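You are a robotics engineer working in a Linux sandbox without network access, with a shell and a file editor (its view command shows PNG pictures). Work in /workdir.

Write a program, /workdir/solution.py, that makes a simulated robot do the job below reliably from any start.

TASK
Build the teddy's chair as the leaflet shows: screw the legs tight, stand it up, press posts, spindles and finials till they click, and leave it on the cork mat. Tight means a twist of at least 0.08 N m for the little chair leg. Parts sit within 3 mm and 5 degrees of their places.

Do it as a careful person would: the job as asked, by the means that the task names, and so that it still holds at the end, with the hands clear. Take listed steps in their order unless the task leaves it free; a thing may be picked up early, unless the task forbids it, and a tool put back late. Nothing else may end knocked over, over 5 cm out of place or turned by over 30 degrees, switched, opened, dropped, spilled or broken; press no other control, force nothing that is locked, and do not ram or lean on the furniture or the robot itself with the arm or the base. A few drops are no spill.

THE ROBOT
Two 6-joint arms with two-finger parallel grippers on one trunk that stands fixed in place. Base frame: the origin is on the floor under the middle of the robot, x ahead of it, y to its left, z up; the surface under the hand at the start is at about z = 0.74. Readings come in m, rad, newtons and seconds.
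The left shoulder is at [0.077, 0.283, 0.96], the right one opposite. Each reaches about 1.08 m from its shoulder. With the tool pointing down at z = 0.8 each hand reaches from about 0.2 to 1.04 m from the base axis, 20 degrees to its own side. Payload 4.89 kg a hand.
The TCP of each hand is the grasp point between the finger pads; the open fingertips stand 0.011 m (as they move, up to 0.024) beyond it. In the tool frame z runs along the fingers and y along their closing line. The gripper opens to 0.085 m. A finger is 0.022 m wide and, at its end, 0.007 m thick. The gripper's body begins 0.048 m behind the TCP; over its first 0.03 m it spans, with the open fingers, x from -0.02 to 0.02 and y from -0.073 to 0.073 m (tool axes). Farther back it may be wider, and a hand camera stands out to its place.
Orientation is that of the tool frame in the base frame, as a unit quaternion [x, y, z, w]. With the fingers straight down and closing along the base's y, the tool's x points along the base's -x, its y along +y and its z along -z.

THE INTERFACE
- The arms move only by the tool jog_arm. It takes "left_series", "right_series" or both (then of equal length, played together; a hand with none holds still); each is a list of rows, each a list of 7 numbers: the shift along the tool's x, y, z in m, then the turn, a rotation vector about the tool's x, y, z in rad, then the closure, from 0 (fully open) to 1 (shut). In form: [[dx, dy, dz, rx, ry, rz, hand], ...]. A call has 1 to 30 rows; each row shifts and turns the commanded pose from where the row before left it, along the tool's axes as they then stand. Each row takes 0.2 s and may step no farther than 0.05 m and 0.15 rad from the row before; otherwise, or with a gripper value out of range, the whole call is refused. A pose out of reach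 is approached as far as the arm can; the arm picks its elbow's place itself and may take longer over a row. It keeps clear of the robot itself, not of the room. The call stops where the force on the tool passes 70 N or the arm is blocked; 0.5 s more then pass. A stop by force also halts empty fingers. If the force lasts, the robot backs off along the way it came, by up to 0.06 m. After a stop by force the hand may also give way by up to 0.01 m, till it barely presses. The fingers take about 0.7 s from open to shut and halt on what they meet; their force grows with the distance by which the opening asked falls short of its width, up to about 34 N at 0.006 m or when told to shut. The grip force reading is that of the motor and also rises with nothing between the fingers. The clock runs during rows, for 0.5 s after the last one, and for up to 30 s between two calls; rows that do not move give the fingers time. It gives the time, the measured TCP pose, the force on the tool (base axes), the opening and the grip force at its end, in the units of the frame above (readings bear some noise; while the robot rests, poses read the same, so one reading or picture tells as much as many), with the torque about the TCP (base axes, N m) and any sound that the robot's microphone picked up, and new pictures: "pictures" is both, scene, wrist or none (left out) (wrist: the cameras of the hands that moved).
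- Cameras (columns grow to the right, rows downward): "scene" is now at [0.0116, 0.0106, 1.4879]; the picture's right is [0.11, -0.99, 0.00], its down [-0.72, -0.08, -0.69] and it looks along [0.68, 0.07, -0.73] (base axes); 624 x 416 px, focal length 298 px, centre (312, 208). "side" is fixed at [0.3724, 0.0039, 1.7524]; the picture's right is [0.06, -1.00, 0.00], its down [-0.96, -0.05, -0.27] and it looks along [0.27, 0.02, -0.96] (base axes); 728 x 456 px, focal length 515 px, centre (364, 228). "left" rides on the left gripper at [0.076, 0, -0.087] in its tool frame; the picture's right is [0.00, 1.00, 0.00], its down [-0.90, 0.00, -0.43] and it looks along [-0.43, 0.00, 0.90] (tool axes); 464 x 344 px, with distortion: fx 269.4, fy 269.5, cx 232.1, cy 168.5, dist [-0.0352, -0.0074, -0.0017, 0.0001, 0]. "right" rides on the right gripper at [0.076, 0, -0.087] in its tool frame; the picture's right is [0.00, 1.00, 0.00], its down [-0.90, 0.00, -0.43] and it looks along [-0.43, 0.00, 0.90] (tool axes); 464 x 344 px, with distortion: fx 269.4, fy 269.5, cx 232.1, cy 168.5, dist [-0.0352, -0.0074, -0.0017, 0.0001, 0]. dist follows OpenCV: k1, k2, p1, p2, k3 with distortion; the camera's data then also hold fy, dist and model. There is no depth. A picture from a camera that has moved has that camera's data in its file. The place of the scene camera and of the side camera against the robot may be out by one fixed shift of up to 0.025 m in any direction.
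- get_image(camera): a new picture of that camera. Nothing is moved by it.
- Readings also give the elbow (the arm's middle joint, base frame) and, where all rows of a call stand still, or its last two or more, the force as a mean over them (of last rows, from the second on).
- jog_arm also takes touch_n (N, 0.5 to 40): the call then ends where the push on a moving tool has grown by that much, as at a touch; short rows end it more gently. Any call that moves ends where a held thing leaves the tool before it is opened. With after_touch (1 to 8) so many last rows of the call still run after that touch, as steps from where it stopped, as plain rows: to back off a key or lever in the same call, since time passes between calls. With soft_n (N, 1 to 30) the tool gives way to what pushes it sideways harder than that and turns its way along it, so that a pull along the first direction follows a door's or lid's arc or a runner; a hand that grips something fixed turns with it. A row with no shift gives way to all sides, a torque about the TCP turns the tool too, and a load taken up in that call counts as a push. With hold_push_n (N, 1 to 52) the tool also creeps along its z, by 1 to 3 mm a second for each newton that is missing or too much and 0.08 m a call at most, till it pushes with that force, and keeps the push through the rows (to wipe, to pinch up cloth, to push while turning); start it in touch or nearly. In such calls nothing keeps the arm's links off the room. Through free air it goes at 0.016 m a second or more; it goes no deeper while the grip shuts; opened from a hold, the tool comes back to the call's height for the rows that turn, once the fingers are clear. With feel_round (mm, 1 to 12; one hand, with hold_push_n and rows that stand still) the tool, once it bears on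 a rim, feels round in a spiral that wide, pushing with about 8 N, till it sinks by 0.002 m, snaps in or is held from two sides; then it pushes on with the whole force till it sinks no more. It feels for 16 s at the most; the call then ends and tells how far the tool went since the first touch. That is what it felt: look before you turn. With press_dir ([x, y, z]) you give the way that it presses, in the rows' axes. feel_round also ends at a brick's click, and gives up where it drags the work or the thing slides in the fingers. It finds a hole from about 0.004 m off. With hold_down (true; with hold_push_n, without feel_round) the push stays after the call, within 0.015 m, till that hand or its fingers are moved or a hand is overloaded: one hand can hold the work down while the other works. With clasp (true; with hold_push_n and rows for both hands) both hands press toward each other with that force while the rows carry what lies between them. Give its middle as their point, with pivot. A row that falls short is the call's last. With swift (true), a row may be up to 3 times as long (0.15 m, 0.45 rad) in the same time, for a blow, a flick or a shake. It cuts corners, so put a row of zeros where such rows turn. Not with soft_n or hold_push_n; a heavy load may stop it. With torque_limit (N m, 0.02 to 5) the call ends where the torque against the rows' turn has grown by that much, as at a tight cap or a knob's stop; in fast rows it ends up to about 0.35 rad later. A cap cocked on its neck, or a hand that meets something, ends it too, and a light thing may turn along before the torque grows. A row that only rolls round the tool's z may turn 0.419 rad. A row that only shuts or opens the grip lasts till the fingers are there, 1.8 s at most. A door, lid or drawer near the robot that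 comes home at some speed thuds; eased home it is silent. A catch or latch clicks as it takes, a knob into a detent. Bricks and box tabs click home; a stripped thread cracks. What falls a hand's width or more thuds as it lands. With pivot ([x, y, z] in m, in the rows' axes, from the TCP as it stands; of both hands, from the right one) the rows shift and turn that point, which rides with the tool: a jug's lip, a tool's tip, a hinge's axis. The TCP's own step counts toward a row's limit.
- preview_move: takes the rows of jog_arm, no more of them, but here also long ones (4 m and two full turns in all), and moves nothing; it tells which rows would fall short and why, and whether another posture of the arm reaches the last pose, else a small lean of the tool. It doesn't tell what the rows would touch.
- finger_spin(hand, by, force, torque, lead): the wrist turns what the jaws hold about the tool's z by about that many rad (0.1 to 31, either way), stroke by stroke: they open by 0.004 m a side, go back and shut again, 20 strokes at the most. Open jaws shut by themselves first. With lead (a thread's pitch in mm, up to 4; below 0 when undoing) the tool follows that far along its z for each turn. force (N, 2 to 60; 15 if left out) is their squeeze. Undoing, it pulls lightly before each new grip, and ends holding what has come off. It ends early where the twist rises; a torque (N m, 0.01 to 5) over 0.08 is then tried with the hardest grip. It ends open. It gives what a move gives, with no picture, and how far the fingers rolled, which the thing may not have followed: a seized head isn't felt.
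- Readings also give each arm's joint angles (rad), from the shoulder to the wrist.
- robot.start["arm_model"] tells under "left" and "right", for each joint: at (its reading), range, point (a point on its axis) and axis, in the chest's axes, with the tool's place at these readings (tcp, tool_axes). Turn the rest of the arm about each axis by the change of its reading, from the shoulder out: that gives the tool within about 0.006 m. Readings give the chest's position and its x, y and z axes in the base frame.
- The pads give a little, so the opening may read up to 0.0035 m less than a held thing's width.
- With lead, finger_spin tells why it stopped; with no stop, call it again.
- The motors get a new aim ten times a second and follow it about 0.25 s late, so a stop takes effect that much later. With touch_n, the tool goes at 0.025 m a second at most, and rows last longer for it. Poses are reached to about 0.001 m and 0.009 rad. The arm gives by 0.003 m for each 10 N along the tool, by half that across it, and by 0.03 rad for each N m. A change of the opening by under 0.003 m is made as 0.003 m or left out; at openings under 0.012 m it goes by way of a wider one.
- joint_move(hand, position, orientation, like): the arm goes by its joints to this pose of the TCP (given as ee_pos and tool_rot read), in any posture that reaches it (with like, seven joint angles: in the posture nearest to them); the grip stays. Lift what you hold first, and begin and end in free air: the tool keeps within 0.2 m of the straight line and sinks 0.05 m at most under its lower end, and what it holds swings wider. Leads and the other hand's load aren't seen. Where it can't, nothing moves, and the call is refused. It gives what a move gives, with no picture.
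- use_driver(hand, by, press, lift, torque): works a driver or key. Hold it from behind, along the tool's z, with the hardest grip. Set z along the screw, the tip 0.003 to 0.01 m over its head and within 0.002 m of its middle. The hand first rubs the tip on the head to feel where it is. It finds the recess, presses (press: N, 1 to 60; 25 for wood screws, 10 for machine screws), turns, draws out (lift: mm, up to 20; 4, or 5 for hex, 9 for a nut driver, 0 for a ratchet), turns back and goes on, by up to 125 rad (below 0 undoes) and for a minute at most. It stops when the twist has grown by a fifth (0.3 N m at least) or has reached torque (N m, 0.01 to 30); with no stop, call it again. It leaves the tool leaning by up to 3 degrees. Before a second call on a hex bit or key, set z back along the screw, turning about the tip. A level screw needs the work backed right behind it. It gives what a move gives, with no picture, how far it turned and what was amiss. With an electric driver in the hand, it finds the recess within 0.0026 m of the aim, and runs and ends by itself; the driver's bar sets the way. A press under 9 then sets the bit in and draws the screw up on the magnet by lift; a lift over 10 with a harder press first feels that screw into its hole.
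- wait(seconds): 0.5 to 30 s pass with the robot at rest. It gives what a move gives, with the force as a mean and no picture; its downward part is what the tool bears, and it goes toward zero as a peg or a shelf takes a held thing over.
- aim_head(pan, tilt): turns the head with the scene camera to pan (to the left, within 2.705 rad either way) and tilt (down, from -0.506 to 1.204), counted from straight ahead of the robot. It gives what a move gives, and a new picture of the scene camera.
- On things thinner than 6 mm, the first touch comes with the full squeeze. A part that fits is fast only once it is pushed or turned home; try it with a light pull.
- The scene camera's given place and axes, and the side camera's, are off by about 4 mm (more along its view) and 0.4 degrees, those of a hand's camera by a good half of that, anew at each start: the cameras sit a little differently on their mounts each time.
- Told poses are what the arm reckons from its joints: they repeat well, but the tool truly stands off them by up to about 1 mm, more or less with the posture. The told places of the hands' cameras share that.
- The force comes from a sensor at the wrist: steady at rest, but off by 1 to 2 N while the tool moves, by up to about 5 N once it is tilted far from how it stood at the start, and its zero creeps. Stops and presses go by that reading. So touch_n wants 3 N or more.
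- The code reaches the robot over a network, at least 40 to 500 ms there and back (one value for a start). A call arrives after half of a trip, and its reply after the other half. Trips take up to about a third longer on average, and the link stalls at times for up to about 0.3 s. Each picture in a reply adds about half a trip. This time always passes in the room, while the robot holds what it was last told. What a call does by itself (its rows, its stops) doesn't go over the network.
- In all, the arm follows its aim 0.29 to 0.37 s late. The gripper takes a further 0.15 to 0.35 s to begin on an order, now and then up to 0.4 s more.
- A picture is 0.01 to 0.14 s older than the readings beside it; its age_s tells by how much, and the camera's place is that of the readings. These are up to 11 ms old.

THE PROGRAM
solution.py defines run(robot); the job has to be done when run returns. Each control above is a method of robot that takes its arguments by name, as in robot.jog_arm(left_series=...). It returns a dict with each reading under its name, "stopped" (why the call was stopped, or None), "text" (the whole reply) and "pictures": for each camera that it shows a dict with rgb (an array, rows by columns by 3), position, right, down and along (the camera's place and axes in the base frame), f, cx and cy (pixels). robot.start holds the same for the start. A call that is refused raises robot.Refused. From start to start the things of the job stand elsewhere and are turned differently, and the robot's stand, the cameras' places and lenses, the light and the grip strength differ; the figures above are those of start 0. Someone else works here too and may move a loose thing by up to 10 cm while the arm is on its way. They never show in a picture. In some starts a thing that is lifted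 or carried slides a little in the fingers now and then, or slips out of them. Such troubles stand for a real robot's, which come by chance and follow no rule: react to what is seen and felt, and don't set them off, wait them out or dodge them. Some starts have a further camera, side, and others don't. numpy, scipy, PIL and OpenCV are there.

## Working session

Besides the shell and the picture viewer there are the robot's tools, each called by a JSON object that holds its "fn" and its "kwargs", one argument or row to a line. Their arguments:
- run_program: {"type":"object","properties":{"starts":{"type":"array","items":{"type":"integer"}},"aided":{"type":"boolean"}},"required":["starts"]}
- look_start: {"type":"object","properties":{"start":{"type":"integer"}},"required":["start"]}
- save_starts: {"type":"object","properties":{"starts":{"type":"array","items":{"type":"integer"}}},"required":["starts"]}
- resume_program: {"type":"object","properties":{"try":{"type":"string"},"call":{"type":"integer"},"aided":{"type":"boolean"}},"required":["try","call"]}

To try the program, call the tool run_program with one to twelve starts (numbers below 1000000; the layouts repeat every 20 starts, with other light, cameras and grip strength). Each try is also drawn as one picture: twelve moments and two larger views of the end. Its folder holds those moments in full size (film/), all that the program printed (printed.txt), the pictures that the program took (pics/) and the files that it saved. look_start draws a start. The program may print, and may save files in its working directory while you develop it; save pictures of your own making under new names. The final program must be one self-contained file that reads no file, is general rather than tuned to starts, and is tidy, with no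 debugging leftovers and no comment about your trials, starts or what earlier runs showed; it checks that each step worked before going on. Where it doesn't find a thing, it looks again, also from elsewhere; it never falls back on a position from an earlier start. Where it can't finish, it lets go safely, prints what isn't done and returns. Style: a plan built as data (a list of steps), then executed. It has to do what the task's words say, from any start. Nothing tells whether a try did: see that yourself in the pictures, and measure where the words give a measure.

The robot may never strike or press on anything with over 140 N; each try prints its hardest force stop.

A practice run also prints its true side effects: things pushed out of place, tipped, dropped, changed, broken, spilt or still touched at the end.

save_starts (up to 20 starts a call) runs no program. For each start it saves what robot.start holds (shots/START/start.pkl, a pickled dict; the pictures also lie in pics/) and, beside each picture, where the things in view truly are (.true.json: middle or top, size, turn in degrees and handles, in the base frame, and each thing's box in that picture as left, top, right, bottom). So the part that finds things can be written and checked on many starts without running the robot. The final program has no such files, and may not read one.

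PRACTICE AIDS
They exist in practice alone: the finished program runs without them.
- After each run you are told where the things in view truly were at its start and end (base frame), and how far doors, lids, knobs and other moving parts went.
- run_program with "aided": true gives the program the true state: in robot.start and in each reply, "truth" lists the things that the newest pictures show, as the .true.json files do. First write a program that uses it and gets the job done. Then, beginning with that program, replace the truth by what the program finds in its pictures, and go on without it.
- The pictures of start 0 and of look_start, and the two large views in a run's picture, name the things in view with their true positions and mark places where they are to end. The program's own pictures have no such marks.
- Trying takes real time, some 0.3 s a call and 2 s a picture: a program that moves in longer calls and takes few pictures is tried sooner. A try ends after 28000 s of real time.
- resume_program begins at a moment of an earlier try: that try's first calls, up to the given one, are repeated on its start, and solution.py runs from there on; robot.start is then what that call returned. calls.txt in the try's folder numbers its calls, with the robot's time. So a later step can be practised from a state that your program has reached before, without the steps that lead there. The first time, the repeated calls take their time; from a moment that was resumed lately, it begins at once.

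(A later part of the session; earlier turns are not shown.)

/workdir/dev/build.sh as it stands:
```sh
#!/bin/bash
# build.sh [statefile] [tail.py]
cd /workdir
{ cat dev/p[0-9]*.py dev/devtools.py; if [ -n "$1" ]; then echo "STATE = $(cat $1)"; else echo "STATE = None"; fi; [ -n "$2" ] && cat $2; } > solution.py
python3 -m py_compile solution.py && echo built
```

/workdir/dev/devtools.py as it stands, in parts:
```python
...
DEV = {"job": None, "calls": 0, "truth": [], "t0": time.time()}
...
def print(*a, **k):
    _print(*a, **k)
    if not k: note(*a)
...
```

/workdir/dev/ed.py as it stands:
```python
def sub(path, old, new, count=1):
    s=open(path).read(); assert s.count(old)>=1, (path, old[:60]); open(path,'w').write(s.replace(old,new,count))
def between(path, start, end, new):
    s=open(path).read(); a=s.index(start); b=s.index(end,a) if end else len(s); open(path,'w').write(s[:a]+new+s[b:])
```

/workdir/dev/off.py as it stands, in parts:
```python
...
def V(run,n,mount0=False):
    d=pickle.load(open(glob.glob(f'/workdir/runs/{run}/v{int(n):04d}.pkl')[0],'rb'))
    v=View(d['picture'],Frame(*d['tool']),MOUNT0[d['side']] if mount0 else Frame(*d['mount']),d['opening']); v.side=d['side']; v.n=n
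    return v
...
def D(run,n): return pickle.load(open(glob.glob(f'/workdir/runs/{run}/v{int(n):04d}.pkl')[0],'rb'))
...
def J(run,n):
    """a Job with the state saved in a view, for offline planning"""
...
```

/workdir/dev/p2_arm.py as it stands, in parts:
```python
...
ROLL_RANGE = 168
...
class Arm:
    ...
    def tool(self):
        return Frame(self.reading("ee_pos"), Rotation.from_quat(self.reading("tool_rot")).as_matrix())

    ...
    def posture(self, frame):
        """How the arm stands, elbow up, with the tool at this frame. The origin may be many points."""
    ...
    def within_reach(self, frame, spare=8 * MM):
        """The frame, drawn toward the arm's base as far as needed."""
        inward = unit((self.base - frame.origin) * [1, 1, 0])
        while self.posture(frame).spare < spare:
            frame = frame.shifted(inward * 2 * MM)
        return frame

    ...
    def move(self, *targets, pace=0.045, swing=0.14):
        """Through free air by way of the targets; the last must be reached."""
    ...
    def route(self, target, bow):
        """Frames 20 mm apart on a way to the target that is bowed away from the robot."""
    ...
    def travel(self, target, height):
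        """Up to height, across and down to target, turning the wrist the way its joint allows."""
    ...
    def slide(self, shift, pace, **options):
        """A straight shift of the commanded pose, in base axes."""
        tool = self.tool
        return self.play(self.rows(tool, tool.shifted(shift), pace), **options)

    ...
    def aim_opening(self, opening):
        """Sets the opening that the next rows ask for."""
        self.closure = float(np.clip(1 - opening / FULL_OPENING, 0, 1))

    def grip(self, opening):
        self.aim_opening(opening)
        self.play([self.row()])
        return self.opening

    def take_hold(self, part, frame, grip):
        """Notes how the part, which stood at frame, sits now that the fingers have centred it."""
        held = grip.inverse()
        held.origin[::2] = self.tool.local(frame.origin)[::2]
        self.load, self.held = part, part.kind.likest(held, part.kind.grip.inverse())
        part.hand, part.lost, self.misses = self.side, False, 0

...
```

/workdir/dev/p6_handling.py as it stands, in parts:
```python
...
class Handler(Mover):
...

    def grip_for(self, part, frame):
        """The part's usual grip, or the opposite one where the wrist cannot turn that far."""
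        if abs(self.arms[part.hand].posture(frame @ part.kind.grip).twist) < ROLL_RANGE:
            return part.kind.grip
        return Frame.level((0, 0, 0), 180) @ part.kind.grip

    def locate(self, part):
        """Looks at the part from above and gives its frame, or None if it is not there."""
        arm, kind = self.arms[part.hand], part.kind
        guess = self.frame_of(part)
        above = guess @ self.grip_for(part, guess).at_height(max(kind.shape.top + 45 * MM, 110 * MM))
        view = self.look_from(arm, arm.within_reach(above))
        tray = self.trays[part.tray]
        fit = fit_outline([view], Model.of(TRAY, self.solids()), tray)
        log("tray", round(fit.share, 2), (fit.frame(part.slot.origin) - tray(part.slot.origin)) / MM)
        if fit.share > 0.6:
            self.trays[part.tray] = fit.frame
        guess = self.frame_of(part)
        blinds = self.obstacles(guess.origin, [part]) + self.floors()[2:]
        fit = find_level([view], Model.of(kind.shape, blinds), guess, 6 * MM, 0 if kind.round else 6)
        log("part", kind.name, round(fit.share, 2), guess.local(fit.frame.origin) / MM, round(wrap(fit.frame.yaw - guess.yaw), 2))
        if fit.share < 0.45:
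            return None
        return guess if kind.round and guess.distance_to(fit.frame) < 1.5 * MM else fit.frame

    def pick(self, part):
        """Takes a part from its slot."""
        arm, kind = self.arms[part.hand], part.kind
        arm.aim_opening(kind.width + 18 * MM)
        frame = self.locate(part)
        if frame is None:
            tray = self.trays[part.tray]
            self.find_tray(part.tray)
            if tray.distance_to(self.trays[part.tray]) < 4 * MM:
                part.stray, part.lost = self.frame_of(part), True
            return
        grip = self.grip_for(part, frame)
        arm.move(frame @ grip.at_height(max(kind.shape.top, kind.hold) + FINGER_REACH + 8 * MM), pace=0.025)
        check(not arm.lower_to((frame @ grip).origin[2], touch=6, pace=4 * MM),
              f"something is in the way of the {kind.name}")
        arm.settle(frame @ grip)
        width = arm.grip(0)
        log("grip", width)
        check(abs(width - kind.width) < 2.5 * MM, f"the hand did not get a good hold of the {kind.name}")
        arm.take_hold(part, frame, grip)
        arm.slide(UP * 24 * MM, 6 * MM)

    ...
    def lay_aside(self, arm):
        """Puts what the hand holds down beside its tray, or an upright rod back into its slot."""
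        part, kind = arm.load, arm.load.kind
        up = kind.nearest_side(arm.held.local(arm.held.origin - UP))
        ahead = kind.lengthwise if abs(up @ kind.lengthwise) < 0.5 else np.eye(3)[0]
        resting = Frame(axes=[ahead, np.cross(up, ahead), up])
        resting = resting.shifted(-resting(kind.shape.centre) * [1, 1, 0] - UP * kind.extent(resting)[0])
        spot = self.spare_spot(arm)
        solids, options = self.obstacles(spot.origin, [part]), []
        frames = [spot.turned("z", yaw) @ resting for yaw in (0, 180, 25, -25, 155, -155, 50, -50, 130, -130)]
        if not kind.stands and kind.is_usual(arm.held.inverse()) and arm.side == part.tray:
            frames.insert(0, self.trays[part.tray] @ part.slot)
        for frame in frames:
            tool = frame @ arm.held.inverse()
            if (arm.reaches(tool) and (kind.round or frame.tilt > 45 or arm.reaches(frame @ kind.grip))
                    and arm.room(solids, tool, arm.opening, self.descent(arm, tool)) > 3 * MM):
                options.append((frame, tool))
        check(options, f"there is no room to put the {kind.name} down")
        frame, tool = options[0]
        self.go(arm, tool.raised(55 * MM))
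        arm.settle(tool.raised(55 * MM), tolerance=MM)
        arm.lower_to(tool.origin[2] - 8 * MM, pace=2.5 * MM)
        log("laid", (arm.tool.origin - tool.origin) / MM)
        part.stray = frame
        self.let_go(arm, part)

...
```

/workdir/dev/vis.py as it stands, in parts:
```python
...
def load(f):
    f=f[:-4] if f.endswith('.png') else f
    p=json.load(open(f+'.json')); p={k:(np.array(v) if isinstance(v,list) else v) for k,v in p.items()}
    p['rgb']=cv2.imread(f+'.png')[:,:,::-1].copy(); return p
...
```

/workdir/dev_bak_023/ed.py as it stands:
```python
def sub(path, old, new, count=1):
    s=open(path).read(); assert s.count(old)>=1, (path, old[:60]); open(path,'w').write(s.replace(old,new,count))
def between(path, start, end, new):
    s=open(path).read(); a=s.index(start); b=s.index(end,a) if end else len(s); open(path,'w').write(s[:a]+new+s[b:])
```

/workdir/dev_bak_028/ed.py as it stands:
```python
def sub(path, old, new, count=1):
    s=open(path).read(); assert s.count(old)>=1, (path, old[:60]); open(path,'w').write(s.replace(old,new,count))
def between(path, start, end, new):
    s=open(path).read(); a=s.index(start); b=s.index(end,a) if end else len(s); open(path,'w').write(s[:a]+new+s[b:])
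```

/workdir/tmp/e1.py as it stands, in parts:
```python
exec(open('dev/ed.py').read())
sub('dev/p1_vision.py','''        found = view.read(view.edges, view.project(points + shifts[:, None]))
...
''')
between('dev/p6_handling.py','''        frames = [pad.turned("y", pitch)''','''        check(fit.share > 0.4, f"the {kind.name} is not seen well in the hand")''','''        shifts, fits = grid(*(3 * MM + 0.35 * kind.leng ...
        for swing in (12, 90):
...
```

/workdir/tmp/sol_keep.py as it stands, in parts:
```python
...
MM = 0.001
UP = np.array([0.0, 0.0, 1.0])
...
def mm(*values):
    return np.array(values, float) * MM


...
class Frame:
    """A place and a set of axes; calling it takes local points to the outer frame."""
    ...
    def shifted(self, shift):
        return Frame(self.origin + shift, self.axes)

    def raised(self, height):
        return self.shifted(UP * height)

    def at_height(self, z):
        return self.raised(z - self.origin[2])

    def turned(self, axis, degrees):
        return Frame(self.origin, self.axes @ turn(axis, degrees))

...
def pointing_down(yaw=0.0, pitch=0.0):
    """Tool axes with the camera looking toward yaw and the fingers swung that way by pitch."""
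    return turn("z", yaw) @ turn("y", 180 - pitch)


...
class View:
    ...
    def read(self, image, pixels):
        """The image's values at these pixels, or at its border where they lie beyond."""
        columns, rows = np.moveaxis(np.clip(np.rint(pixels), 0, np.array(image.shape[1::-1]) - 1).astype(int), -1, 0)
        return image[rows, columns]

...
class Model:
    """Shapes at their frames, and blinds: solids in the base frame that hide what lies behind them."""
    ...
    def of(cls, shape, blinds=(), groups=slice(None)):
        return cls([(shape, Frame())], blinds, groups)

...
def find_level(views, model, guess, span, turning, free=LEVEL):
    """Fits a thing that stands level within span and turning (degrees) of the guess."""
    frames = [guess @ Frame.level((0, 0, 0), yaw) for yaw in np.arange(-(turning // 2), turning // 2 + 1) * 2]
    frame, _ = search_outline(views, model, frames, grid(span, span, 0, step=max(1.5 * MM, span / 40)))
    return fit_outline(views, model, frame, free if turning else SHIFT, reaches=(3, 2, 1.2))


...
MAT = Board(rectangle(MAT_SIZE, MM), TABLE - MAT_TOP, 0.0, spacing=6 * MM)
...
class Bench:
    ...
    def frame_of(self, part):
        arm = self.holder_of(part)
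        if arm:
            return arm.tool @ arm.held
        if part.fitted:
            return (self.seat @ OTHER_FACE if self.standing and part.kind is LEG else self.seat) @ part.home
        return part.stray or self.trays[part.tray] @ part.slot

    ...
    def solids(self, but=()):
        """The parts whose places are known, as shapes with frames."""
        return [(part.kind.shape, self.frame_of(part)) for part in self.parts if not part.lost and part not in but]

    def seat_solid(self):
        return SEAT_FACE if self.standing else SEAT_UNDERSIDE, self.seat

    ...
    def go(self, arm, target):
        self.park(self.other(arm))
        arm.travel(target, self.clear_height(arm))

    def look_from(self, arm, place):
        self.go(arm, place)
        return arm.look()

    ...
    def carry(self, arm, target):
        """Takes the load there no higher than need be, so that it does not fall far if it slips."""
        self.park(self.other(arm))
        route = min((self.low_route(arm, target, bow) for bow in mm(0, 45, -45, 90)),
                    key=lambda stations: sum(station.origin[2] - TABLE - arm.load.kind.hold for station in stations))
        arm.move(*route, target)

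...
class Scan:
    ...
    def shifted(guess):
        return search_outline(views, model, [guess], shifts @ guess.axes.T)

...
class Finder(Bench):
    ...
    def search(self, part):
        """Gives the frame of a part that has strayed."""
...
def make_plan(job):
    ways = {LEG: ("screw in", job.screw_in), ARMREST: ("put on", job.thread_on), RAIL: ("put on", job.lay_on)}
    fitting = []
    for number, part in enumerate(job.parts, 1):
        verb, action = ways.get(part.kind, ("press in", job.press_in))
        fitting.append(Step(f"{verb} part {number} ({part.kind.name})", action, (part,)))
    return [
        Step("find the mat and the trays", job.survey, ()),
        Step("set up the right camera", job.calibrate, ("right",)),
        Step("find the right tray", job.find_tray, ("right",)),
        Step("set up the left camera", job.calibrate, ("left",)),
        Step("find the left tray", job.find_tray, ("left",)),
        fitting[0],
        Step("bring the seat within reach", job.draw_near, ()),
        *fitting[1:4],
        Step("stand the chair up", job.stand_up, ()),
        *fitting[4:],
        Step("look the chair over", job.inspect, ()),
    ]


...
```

View /workdir/tmp/b.png

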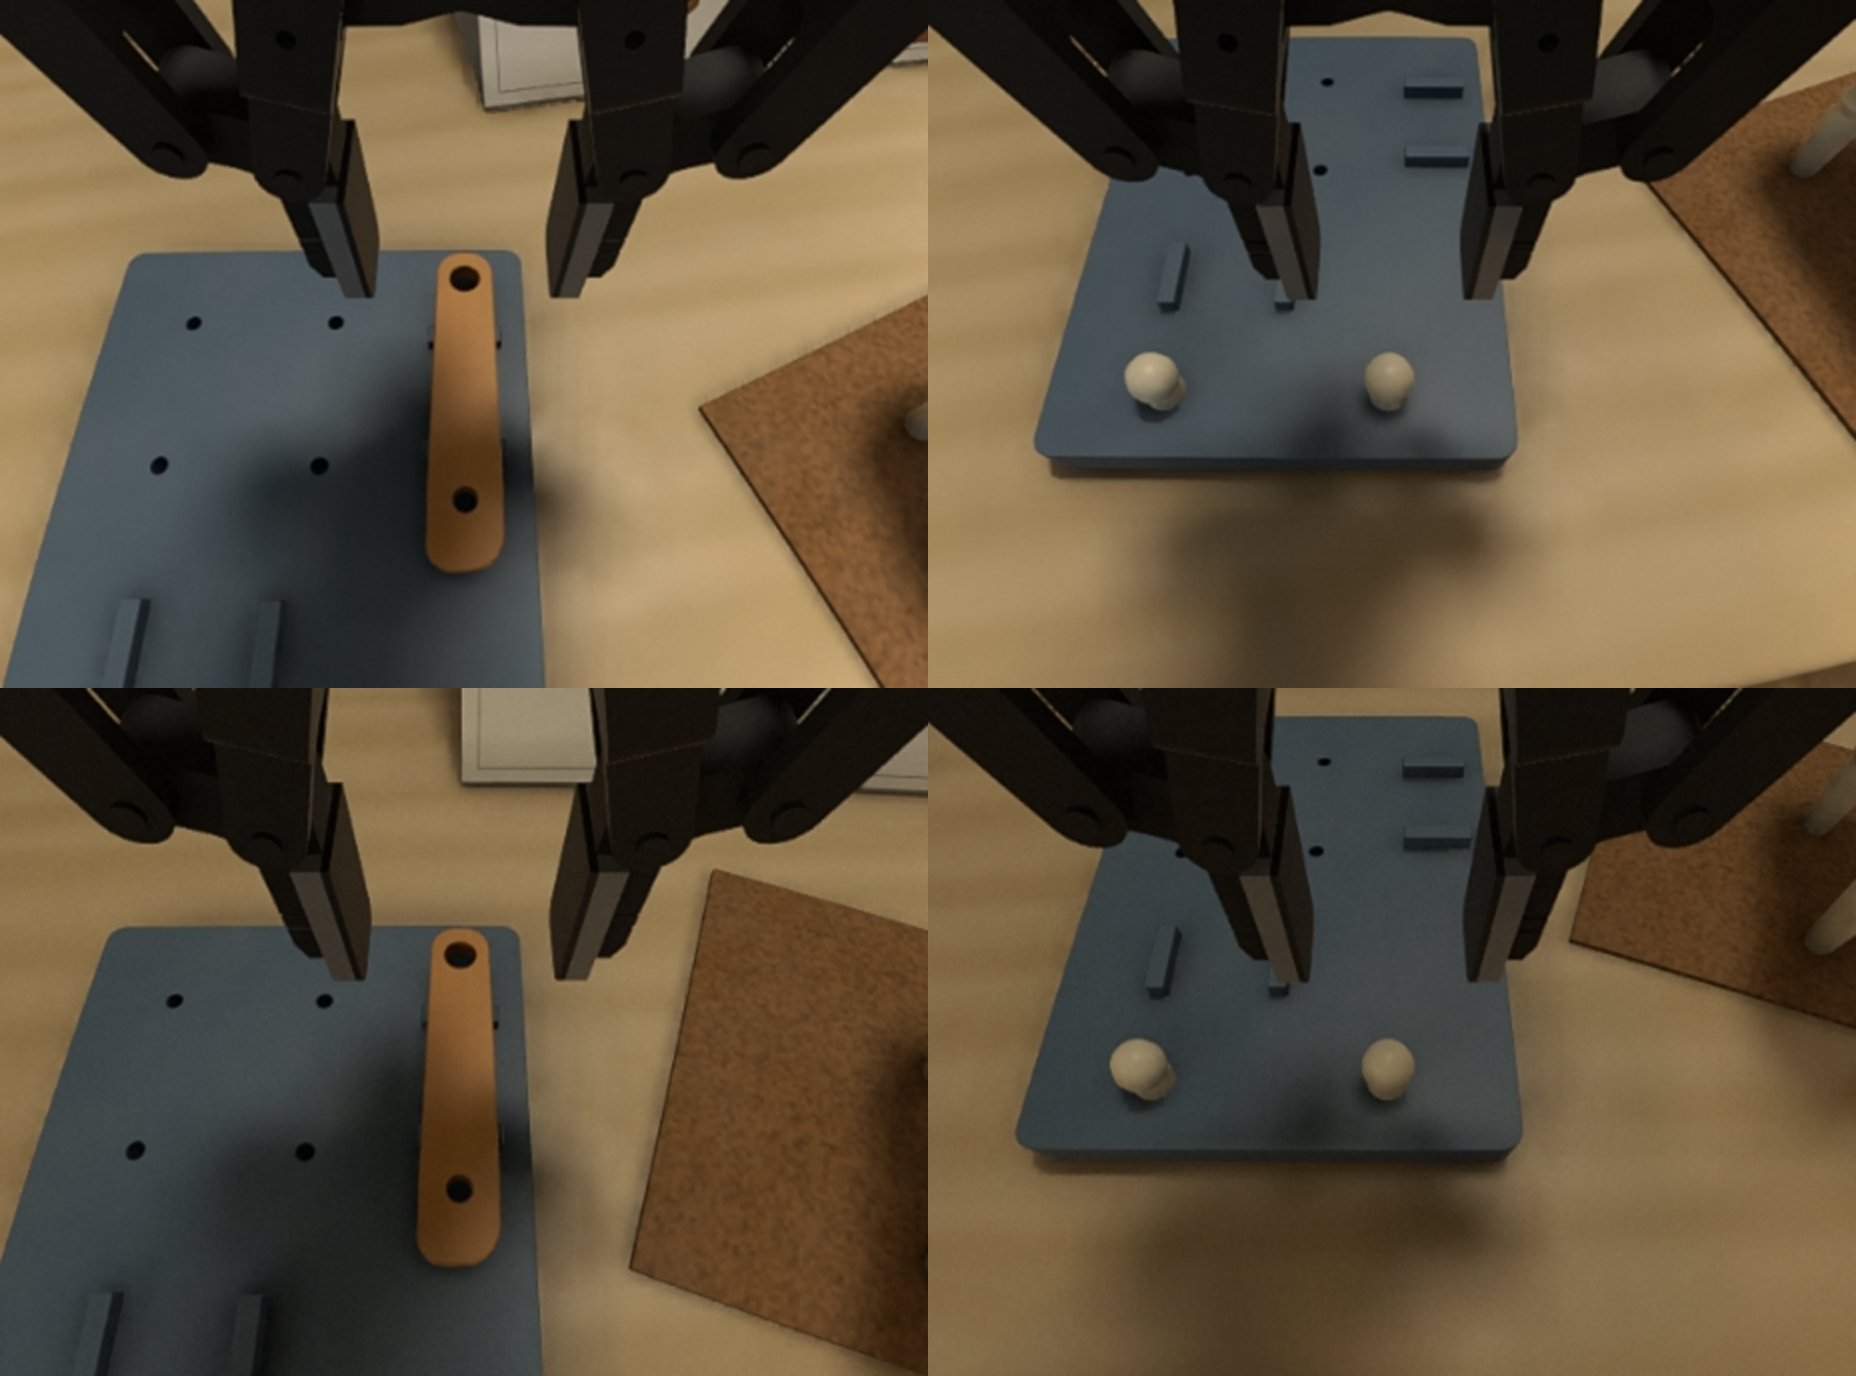

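```bash
cd /workdir; python3 - <<'E'
exec(open('dev/ed.py').read())
p='dev/p6_handling.py'
between(p,'    def grip_for(self, part, frame):','        view = self.look_from(arm, arm.within_reach(above))','''    def grip_for(self, part):
        """The part's usual grip, as nearly as the wrist can turn to it; the jaws then turn the part."""
        twist = self.arms[part.hand].posture(self.frame_of(part) @ part.kind.grip).twist
        return part.kind.grip.turned("z", twist - np.clip(twist, -ROLL_RANGE, ROLL_RANGE))

    def locate(self, part, grip):
        """Looks at the part from above this grip and gives its frame, or None if it is not there."""
        arm, kind = self.arms[part.hand], part.kind
        above = self.frame_of(part) @ grip.at_height(max(kind.shape.top + 45 * MM, 110 * MM))
''')
sub(p,'''        arm, kind = self.arms[part.hand], part.kind
        arm.aim_opening(kind.width + 18 * MM)
        frame = self.locate(part)
''','''        arm, kind, grip = self.arms[part.hand], part.kind, self.grip_for(part)
        arm.aim_opening(kind.width + 18 * MM)
        frame = self.locate(part, grip)
''')
sub(p,'''        grip = self.grip_for(part, frame)
        arm.move(frame''','''        arm.move(frame''')
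sub(p,'''        arm.take_hold(part, frame, grip)
        arm.slide(UP * 24 * MM, 6 * MM)''','''        arm.take_hold(part, frame, kind.grip)
        arm.slide(UP * 24 * MM, 6 * MM)''')
sub(p,'''        self.go(arm, tool.raised(55 * MM))
''','''        self.carry(arm, tool.raised(55 * MM))
''')
E
ls runs/026_start37/state_* | tr '\n' ' '; grep -n STEP runs/026_start37/log.txt | sed -n 15,19p; grep -n STEP runs/026_start40/log.txt | sed -n 15,19p
```

```text
runs/026_start37/state_0003.txt runs/026_start37/state_0015.txt runs/026_start37/state_0017.txt runs/026_start37/state_0030.txt runs/026_start37/state_0032.txt runs/026_start37/state_0074.txt runs/026_start37/state_0115.txt runs/026_start37/state_0160.txt runs/026_start37/state_0203.txt runs/026_start37/state_0233.txt runs/026_start37/state_0253.txt runs/026_start37/state_0270.txt runs/026_start37/state_0287.txt runs/026_start37/state_0307.txt runs/026_start37/state_0348.txt runs/026_start37/state_0393.txt runs/026_start37/state_0415.txt runs/026_start37/state_0438.txt runs/026_start37/state_0458.txt runs/026_start37/state_0476.txt runs/026_start37/state_0493.txt runs/026_start37/state_0512.txt runs/026_start37/state_0515.txt 106:#287 t=693.7 STEP 14 press in part 8 (short post)
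116:#307 t=736.1 STEP 15 put on part 9 (armrest)
128:#348 t=810.0 STEP 16 put on part 10 (armrest)
145:#393 t=920.6 STEP 17 press in part 11 (spindle)
154:#415 t=966.6 STEP 18 press in part 12 (spindle)
114:#302 t=784.6 STEP 14 press in part 8 (short post)
130:#334 t=855.9 STEP 15 put on part 9 (armrest)
142:#375 t=938.2 STEP 16 put on part 10 (armrest)
159:#433 t=1076.3 STEP 17 press in part 11 (spindle)
169:#454 t=1126.2 STEP 18 press in part 12 (spindle)
```

```bash
cd /workdir; python3 - <<'E'
exec(open('dev/ed.py').read())
p='dev/p2_arm.py'
between(p,'    def route(self, target, bow):','    def travel(','''    def route(self, target, bow):
        """Frames about 20 mm apart on a way to the target that is bowed away from the robot."""
        tool = self.tool
        way, yaws = target.origin - tool.origin, self.yaws(tool, target)
        turns = Slerp([0, 0.5, 1], Rotation.from_matrix([tool.axes, pointing_down(np.mean(yaws)), target.axes]))
        count = 3 + int(max((np.hypot(*way[:2]) + abs(bow)) / (20 * MM), np.ptp(yaws) / 20))
        return [Frame(tool.origin + share * way + [bow * np.sin(np.pi * share), 0, 0], turns(share).as_matrix())
                for share in np.linspace(0, 1, count)]

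''')
E
cat > tmp/t16.py <<'E'
DEV["last"] = 16
E
bash dev/build.sh runs/026_start37/state_0348.txt tmp/t16.py
```

```text
built
```

{"fn": "resume_program", "kwargs": {
  "try": "026_start37",
  "call": 348,
  "aided": true
}}

```text
start 37: the program ran to its end; ended at 885 s after 41 calls; force stops 0; side effects: none; picture: runs/043_start37/film.png
truly, at the start (base frame, m): cork mat top [0.656, -0.077, 0.744], turned -74.0 degrees; little chair seat middle [0.656, -0.077, 0.753], turned 106.0 degrees; armrest middle [0.733, 0.177, 0.773], turned -98.0 degrees; armrest middle [0.656, 0.277, 0.773], turned -8.0 degrees; top rail middle [0.58, -0.405, 0.777], turned -90.0 degrees; little chair leg middle [0.79, 0.293, 0.818], turned -98.0 degrees; little chair leg middle [0.781, 0.229, 0.818], turned -98.0 degrees; little chair leg middle [0.726, 0.302, 0.818], turned -98.0 degrees; little chair leg middle [0.716, 0.238, 0.818], turned -98.0 degrees; back post middle [0.76, -0.345, 0.824], turned -90.0 degrees; back post middle [0.76, -0.465, 0.824], turned -90.0 degrees; short arm post middle [0.645, -0.345, 0.789], turned -90.0 degrees; short arm post middle [0.645, -0.465, 0.789], turned -90.0 degrees; back spindle middle [0.703, -0.345, 0.821], turned -90.0 degrees; back spindle middle [0.73, -0.405, 0.821], turned -90.0 degrees; back spindle middle [0.703, -0.465, 0.821], turned -90.0 degrees
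truly, at the end (base frame, m): cork mat top [0.657, -0.078, 0.744], turned -74.0 degrees; little chair seat middle [0.661, -0.076, 0.878], turned 95.0 degrees; armrest middle [0.649, -0.011, 0.952], turned 95.0 degrees; armrest middle [0.66, -0.142, 0.952], turned 95.0 degrees; top rail middle [0.58, -0.405, 0.777], turned -90.0 degrees; little chair leg middle [0.615, -0.032, 0.811], turned -96.0 degrees; little chair leg middle [0.706, -0.121, 0.811], turned -95.0 degrees; little chair leg middle [0.623, -0.128, 0.811], turned -90.0 degrees; little chair leg middle [0.699, -0.025, 0.811], turned -93.0 degrees; back post middle [0.597, -0.015, 0.951], turned -85.0 degrees; back post middle [0.608, -0.147, 0.951], turned -85.0 degrees; short arm post middle [0.69, -0.008, 0.916], turned -176.0 degrees; short arm post middle [0.701, -0.139, 0.916], turned 4.0 degrees; back spindle middle [0.703, -0.345, 0.821], turned -90.0 degrees; back spindle middle [0.73, -0.405, 0.821], turned -90.0 degrees; back spindle middle [0.703, -0.465, 0.821], turned -90.0 degrees
```

```bash
cd /workdir; cat runs/043_start37/log.txt | cut -c1-260
```

```text
#348 t=810.0 STEP 16 put on part 10 (armrest)
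#351 t=819.6 tray 1.0 [-0.09 -0.22  0.  ]
#351 t=819.6 part armrest 0.84 [0.12 0.1  0.  ] -0.08
#354 t=826.1 grip 0.0255
#355 t=827.9 carry 17 [813, 798, 798, 798, 798, 798, 798, 798, 805, 843, 881, 919, 957, 995, 1027, 1065, 1070] 90
#358 t=837.4 seat 0.93 0.86 [660.6 -76.1 887. ] mm, yaw -175.24, tilt 0.00 [ 0.12 -0.38  0.  ]
#358 t=837.4 held 0.9 [0.84 1.   0.82 1.  ] [-0.2  0.  21.7] [0.13 0.31 0.  ] 0.36137952414249885
    TRUEHELD [(array([ 0.08, -0.13,  0.1 ]), 0)] seat [(array([ 0.44,  0.05, -9.  ]), 0.2, 0)]
#362 t=843.2 held 0.88 [0.86 1.   0.65 1.  ] [-0.09 -0.31 21.7 ] [-0.01  0.    0.  ] 0.04948960020737911
    TRUEHELD [(array([ 0.36, -0.04, -0.3 ]), 0)] seat [(array([ 0.44,  0.05, -9.  ]), 0.2, 0)]
#362 t=843.2 peg 0.57 [0.45 0.46 0.  ]
#382 t=870.3 thread [  0.28  -0.19 121.47] False
#384 t=878.6 down [-0.22 -0.14 60.37] 1.0100000000000002
#385 t=880.6 push 8 [648.7 -10.3 968.7] [-1.4  0.   9.6]
```

```bash
cd /workdir; cat > tmp/m1.py <<'E'
exec(open('/workdir/dev/off.py').read())
rng=np.random.default_rng(0)
runs=sorted(glob.glob('runs/02[356]_start*'))
for rn in runs[int(sys.argv[1])::int(sys.argv[2])]:
    rn=rn[5:]; groups=[]; last=None
    for f in sorted(glob.glob(f'/workdir/runs/{rn}/v*.pkl')):
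        d=pickle.load(open(f,'rb')); w=bool(d.get('tag'))
        if w:
            if not last: groups.append([])
            groups[-1].append((int(f[-8:-4]),d['side']))
        last=w
    for g in groups[:2]:
        for side in ('left','right'):
            ns=[n for n,s in g if s==side]
            if len(ns)<6: continue
            j=J(rn,ns[1]); views=[V(rn,n) for n in ns[1:3]]
            T=[t for n in ns for t in D(rn,n)['truth'] if 'mat' in t['name']]
            true=np.array(T[0]['top']) if T else j.mat.origin
            model=Model.of(MAT,[j.seat_solid(),*j.solids()])
            t0=time.time(); a=find_level(views,model,j.mat,8*MM,4)
            off=j.mat.shifted(mm(*rng.uniform(-70,70,2),0)).turned('z',rng.uniform(-20,20))
            b=find_level(views,model,off,8*MM,4); t1=time.time()
            c=find_level(views,model,off,110*MM,30)
            print(rn,side,j.standing,f'local {a.share:.2f}',((a.frame.origin-true)/MM)[:2].round(1),f'wrong {b.share:.2f}',f'wide {c.share:.2f}',((c.frame.origin-true)/MM)[:2].round(1),round(c.frame.yaw-a.frame.yaw,1),f'{time.time()-t1:.0f}s',flush=True)
E
nproc; (for k in 0 1 2 3; do python3 tmp/m1.py $k 4 > tmp/m1_$k.txt 2>&1 & done; wait); cat tmp/m1_?.txt
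```

```text
2
Still running in the background as job /tmp/bash_jobs.1000/5e3157042fc6 (pid 5404).
```

```bash
cd /workdir; cat tmp/m1_?.txt
```

```text
023_start21 left False local 0.60 [-1.   2.6] wrong 0.42 wide 0.60 [-1.   2.6] -0.0 49s
023_start21 right False local 0.64 [-2.1 -1. ] wrong 0.22 wide 0.64 [-2.1 -1. ] -0.0 41s
023_start21 left True local 0.76 [2.2 2.8] wrong 0.41 wide 0.76 [2.2 2.8] 0.0 66s
023_start21 right True local 0.74 [-2.4 -2.2] wrong 0.41 wide 0.74 [-2.4 -2.2] -0.0 36s
023_start25 left False local 0.54 [-1.4  1.8] wrong 0.40 wide 0.62 [-0.1  1.1] -0.7 40s
023_start25 right False local 0.63 [ 0.2 -2.2] wrong 0.31 wide 0.63 [ 0.2 -2.2] 0.0 46s
023_start25 left True local 0.67 [-0.4  1.9] wrong 0.53 wide 0.68 [-0.4  1.9] -0.0 62s
023_start25 right True local 0.81 [ 1.1 -3.1] wrong 0.55 wide 0.81 [ 1.1 -3.1] 0.0 43s
023_start29 left False local 0.53 [-2.4  1.7] wrong 0.41 wide 0.53 [-2.4  1.7] 0.0 62s
023_start29 right False local 0.50 [-1.9 -1.9] wrong 0.36 wide 0.50 [-1.9 -1.9] -0.0 64s
023_start29 left False local 0.51 [0.4 2.3] wrong 0.50 wide 0.51 [0.4 2.3] -0.0 42s
023_start22 left False local 0.58 [-2.3  2.5] wrong 0.45 wide 0.58 [-2.3  2.5] 0.0 59s
023_start22 right False local 0.53 [-1.9 -1.5] wrong 0.37 wide 0.53 [-1.9 -1.5] -0.0 56s
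023_start22 left True local 0.72 [-2.   1.8] wrong 0.42 wide 0.72 [-2.   1.8] -0.0 58s
023_start22 right True local 0.65 [-1.9 -2.1] wrong 0.48 wide 0.72 [ 1.4 -2.2] -0.0 32s
023_start26 left True local 0.74 [-0.6  2.1] wrong 0.33 wide 0.74 [-0.6  2.1] 0.0 18s
023_start26 right True local 0.74 [-1.8 -1.3] wrong 0.28 wide 0.74 [-1.8 -1.3] 0.0 52s
023_start26 left True local 0.72 [-0.1  2.3] wrong 0.38 wide 0.72 [-0.1  2.3] -0.0 34s
023_start26 right True local 0.70 [ 1.7 -2.7] wrong 0.42 wide 0.70 [ 1.7 -2.7] -0.0 34s
023_start30 left False local 0.57 [-1.2  2.5] wrong 0.36 wide 0.57 [-1.2  2.5] 0.0 65s
023_start30 right False local 0.53 [-1.2 -1.9] wrong 0.39 wide 0.53 [-1.2 -1.9] -0.0 50s
023_start30 left True local 0.70 [-1.6  2.5] wrong 0.36 wide 0.70 [-1.6  2.5] -0.0 57s
023_start30 right True local 0.72 [-1.4 -2. ] wrong 0.48 wide 0.72 [-1.4 -2. ] 0.0 31s
023_start23 left False local 0.64 [-1.2  1. ] wrong 0.33 wide 0.64 [-1.2  1. ] -0.0 60s
023_start23 right False local 0.55 [-0.3 -1.4] wrong 0.41 wide 0.55 [-0.3 -1.4] 0.0 44s
023_start23 left True local 0.67 [1.6 2.5] wrong 0.30 wide 0.67 [1.6 2.5] -0.0 56s
023_start23 right True local 0.71 [-0.7 -1.4] wrong 0.38 wide 0.69 [ 3.2 -0.6] -0.1 30s
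023_start27 left False local 0.58 [-1.   2.3] wrong 0.37 wide 0.58 [-1.   2.3] -0.0 40s
023_start27 right False local 0.57 [-2.5 -2.3] wrong 0.24 wide 0.57 [-2.5 -2.3] 0.0 44s
023_start27 left False local 0.56 [0.1 2.5] wrong 0.40 wide 0.56 [0.1 2.5] 0.0 71s
023_start27 right False local 0.63 [ 1.9 -3.2] wrong 0.45 wide 0.63 [ 1.9 -3.2] 0.0 55s
023_start31 left False local 0.65 [-1.5  2.5] wrong 0.34 wide 0.65 [-1.5  2.5] 0.0 55s
023_start31 right False local 0.55 [-2.3 -1.4] wrong 0.41 wide 0.55 [-2.3 -1.4] 0.0 59s
023_start24 left False local 0.58 [-2.1  1.5] wrong 0.34 wide 0.58 [-2.1  1.5] -0.0 60s
023_start24 right False local 0.52 [-3.5 -0.3] wrong 0.42 wide 0.52 [-3.5 -0.3] -0.0 65s
023_start24 left False local 0.52 [-1.8  1.6] wrong 0.46 wide 0.52 [-1.8  1.6] 0.0 67s
023_start24 right False local 0.55 [ 0.1 -1.8] wrong 0.38 wide 0.55 [ 0.1 -1.8] 0.0 50s
023_start28 left False local 0.52 [-2.9 -0.1] wrong 0.40 wide 0.52 [-2.9 -0.1] 0.0 51s
023_start28 right False local 0.63 [-1.1 -2.3] wrong 0.40 wide 0.63 [-1.1 -2.3] -0.0 69s
023_start28 left True local 0.77 [1.  1.4] wrong 0.43 wide 0.77 [1.  1.4] -0.0 36s
023_start28 right True local 0.71 [-0.6 -2.7] wrong 0.29 wide 0.71 [-0.6 -2.7] -0.0 44s
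023_start32 left False local 0.54 [-1.7  2.5] wrong 0.40 wide 0.54 [-1.7  2.5] 0.0 74s
023_start32 right False local 0.51 [-1.5 -0.6] wrong 0.28 wide 0.51 [-1.5 -0.6] 0.0 37s
023_start32 left True local 0.70 [-1.7  3. ] wrong 0.46 wide 0.70 [-1.7  3. ] 0.0 11s
```

```bash
cd /workdir; kill -- -$(cat /tmp/bash_jobs.1000/5e3157042fc6/pid) 2>/dev/null; cat > tmp/cl.py <<'E'
import glob,re,collections
res=collections.defaultdict(list)
for f in sorted(glob.glob('/workdir/runs/02[3-7]_start*/log.txt')):
    L=open(f).read().split('\n'); step=''
    for i,l in enumerate(L):
        if ' STEP ' in l: step=l.split('(')[-1][:-1]
        if ' closely ' in l:
            sh=float(re.search(r'share=(?:np.float64\()?([\d.]+)',l).group(1))
            nxt=next((x for x in L[i+1:i+3] if 'TRUEPART' in x),None)
            if nxt is None: continue
            m=re.search(r'TRUEPART \[\(array\(\[([^\]]*)\]',nxt)
            err=max(abs(float(x)) for x in m.group(1).split(',')) if m else 99
            res[step].append((round(sh,2),err<5))
for k,v in res.items():
    print(k,'true',sorted(s for s,t in v if t),'\n      false',sorted(s for s,t in v if not t))
E
python3 tmp/cl.py; grep -v "^$" runs/028_start51/printed.txt | cut -c1-200 | head -20
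```

```text
leg true [0.76, 0.79, 0.8, 0.82, 0.83, 0.83, 0.86, 0.86, 0.86, 0.93] 
      false [0.28, 0.28, 0.3, 0.3, 0.31, 0.31, 0.31, 0.31, 0.32, 0.32, 0.33, 0.33, 0.34, 0.34, 0.34, 0.35, 0.36, 0.37, 0.39, 0.4, 0.4, 0.41, 0.41, 0.41, 0.41, 0.42, 0.42, 0.42, 0.42, 0.42, 0.42, 0.43, 0.44, 0.44, 0.45, 0.45, 0.45, 0.45, 0.46, 0.46, 0.47, 0.47, 0.47, 0.47, 0.47, 0.48, 0.48, 0.48, 0.48, 0.48, 0.48, 0.48, 0.49, 0.49, 0.49, 0.5, 0.5, 0.5, 0.5, 0.51, 0.51, 0.52, 0.53, 0.54, 0.55, 0.56, 0.59]
back post true [0.77, 0.79, 0.79, 0.79, 0.79, 0.79, 0.8, 0.8, 0.8, 0.8, 0.8, 0.8, 0.8, 0.81, 0.81, 0.81, 0.81, 0.81, 0.81, 0.82, 0.82, 0.82, 0.82, 0.82, 0.82, 0.83, 0.83, 0.83, 0.83, 0.83, 0.83, 0.84, 0.84, 0.86, 0.87, 0.88, 0.97] 
      false [0.43, 0.55, 0.56, 0.57, 0.58, 0.59, 0.59, 0.59, 0.61]
armrest true [0.89, 0.9, 0.91, 0.93, 0.94, 0.96, 0.97, 0.98, 0.98] 
      false [0.38]
finial true [] 
      false [0.56, 0.57, 0.58, 0.65, 0.67, 0.67, 0.68, 0.69, 0.73, 0.73, 0.75, 0.77, 0.78, 0.8, 0.83, 0.84, 0.86, 0.87, 0.91, 0.93, 0.97, 0.99]
spindle true [0.84, 0.85, 0.86, 0.86, 0.86, 0.87, 0.87, 0.87, 0.89, 0.91] 
      false [0.52, 0.56, 0.6, 0.6, 0.6, 0.61, 0.64, 0.66, 0.67, 0.67, 0.67, 0.68, 0.69, 0.7, 0.71]
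short post true [0.78, 0.79, 0.9, 0.93, 0.93] 
      false [0.16, 0.26, 0.39, 0.49]
top rail true [0.85, 0.89, 0.89] 
      false [0.4, 0.59, 0.87, 0.87, 0.9, 0.9, 0.91, 0.91, 0.92, 0.92, 0.92, 0.93, 0.93, 0.94, 0.94, 0.94, 0.94, 0.95, 0.96, 0.96, 0.97, 0.97, 0.97, 0.97, 0.97]
put on part 10 (armrest): the left hand lost what it held
put on part 10 (armrest): the left hand lost what it held
put on part 10 (armrest): something is in the way of the armrest
put on part 14 (top rail): the top rail did not go in
press in part 15 (finial): the finial lies where no hand gets at it
press in part 15 (finial): the finial is not to be found
press in part 15 (finial): the right arm does not get to [ 0.224 -0.375  0.799]: out of reach
press in part 15 (finial): the finial is not to be found
press in part 15 (finial): the hand did not get a good hold of the finial
press in part 15 (finial): the right arm does not get to [ 0.211 -0.37   0.797]: out of reach
press in part 15 (finial): the finial is not to be found
press in part 15 (finial): the left arm does not get to [0.711 0.09  0.955]: it bears on something
press in part 15 (finial): the right arm does not get to [ 0.196 -0.389  0.797]: out of reach
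press in part 15 (finial): the finial is not to be found
Not done: press in part 15 (finial); press in part 16 (finial); look the chair over
```

```bash
cd /workdir; for r in runs/026_start* runs/028_start*; do echo "$r: $(grep -c 'lost what' $r/printed.txt) lost; $(grep -v 'built' $r/printed.txt | sed 's/press in //;s/put on //;s/screw in //;s/the //g' | cut -c1-70 | head -8 | tr '\n' '|')"; done | cut -c1-420
```

```text
runs/026_start33: 0 lost; part 7 (short post): short post did not go in|part 8 (short post): short post did not go in|part 12 (spindle): spindle did not click|
runs/026_start34: 0 lost; 
runs/026_start35: 1 lost; part 3 (leg): leg did not go in|part 3 (leg): leg is not seen well in hand|part 3 (leg): leg is not seen well in hand|part 8 (short post): right hand lost what it held|part 14 (top rail): top rail did not go in|part 14 (top rail): top rail did not go in|part 16 (finial): finial did not go in|
runs/026_start36: 0 lost; 
runs/026_start37: 0 lost; 
runs/026_start38: 0 lost; 
runs/026_start39: 0 lost; part 4 (leg): leg did not go in|
runs/026_start40: 0 lost; part 4 (leg): leg did not go in|part 8 (short post): short post did not go in|
runs/026_start41: 0 lost; 
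runs/026_start42: 0 lost; 
runs/026_start43: 0 lost; 
runs/026_start44: 1 lost; part 7 (short post): right hand lost what it held|part 12 (spindle): right arm does not get to [ 0.7  -0.01  1.04]: stop|part 12 (spindle): seat is not seen well enough|part 12 (spindle): spindle is not seen well in hand|
runs/028_start45: 0 lost; part 12 (spindle): spindle did not go in|part 12 (spindle): spindle did not go in|part 13 (spindle): right arm does not get to [ 0.672 -0.     1.033]: i|part 13 (spindle): right arm does not get to [0.673 0.    1.151]: it b|
runs/028_start46: 0 lost; part 1 (leg): leg did not go in|
runs/028_start47: 0 lost; 
runs/028_start48: 0 lost; bring seat within reach: seat has moved|part 3 (leg): leg did not go in|
runs/028_start49: 0 lost; 
runs/028_start50: 0 lost; part 3 (leg): leg did not go in|
runs/028_start51: 2 lost; part 10 (armrest): left hand lost what it held|part 10 (armrest): left hand lost what it held|part 10 (armrest): something is in way of armrest|part 14 (top rail): top rail did not go in|part 15 (finial): finial lies where no hand gets at it|part 15 (finial): finial is not to be found|part 15 (finial): right arm does not get to [ 0.224 -0.375  0.799]: ou|part 15 (finial): finial is not to be
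runs/028_start52: 0 lost; part 4 (leg): leg did not go in|part 6 (back post): back post did not go in|part 6 (back post): back post has swung round in fingers|part 6 (back post): back post did not go in|part 6 (back post): back post is not seen well in hand|part 6 (back post): back post did not go in|part 6 (back post): back post did not go in|part 6 (back post): back post did not go in|
runs/028_start53: 0 lost; 
runs/028_start54: 0 lost; 
runs/028_start55: 0 lost; 
runs/028_start56: 0 lost; 
```

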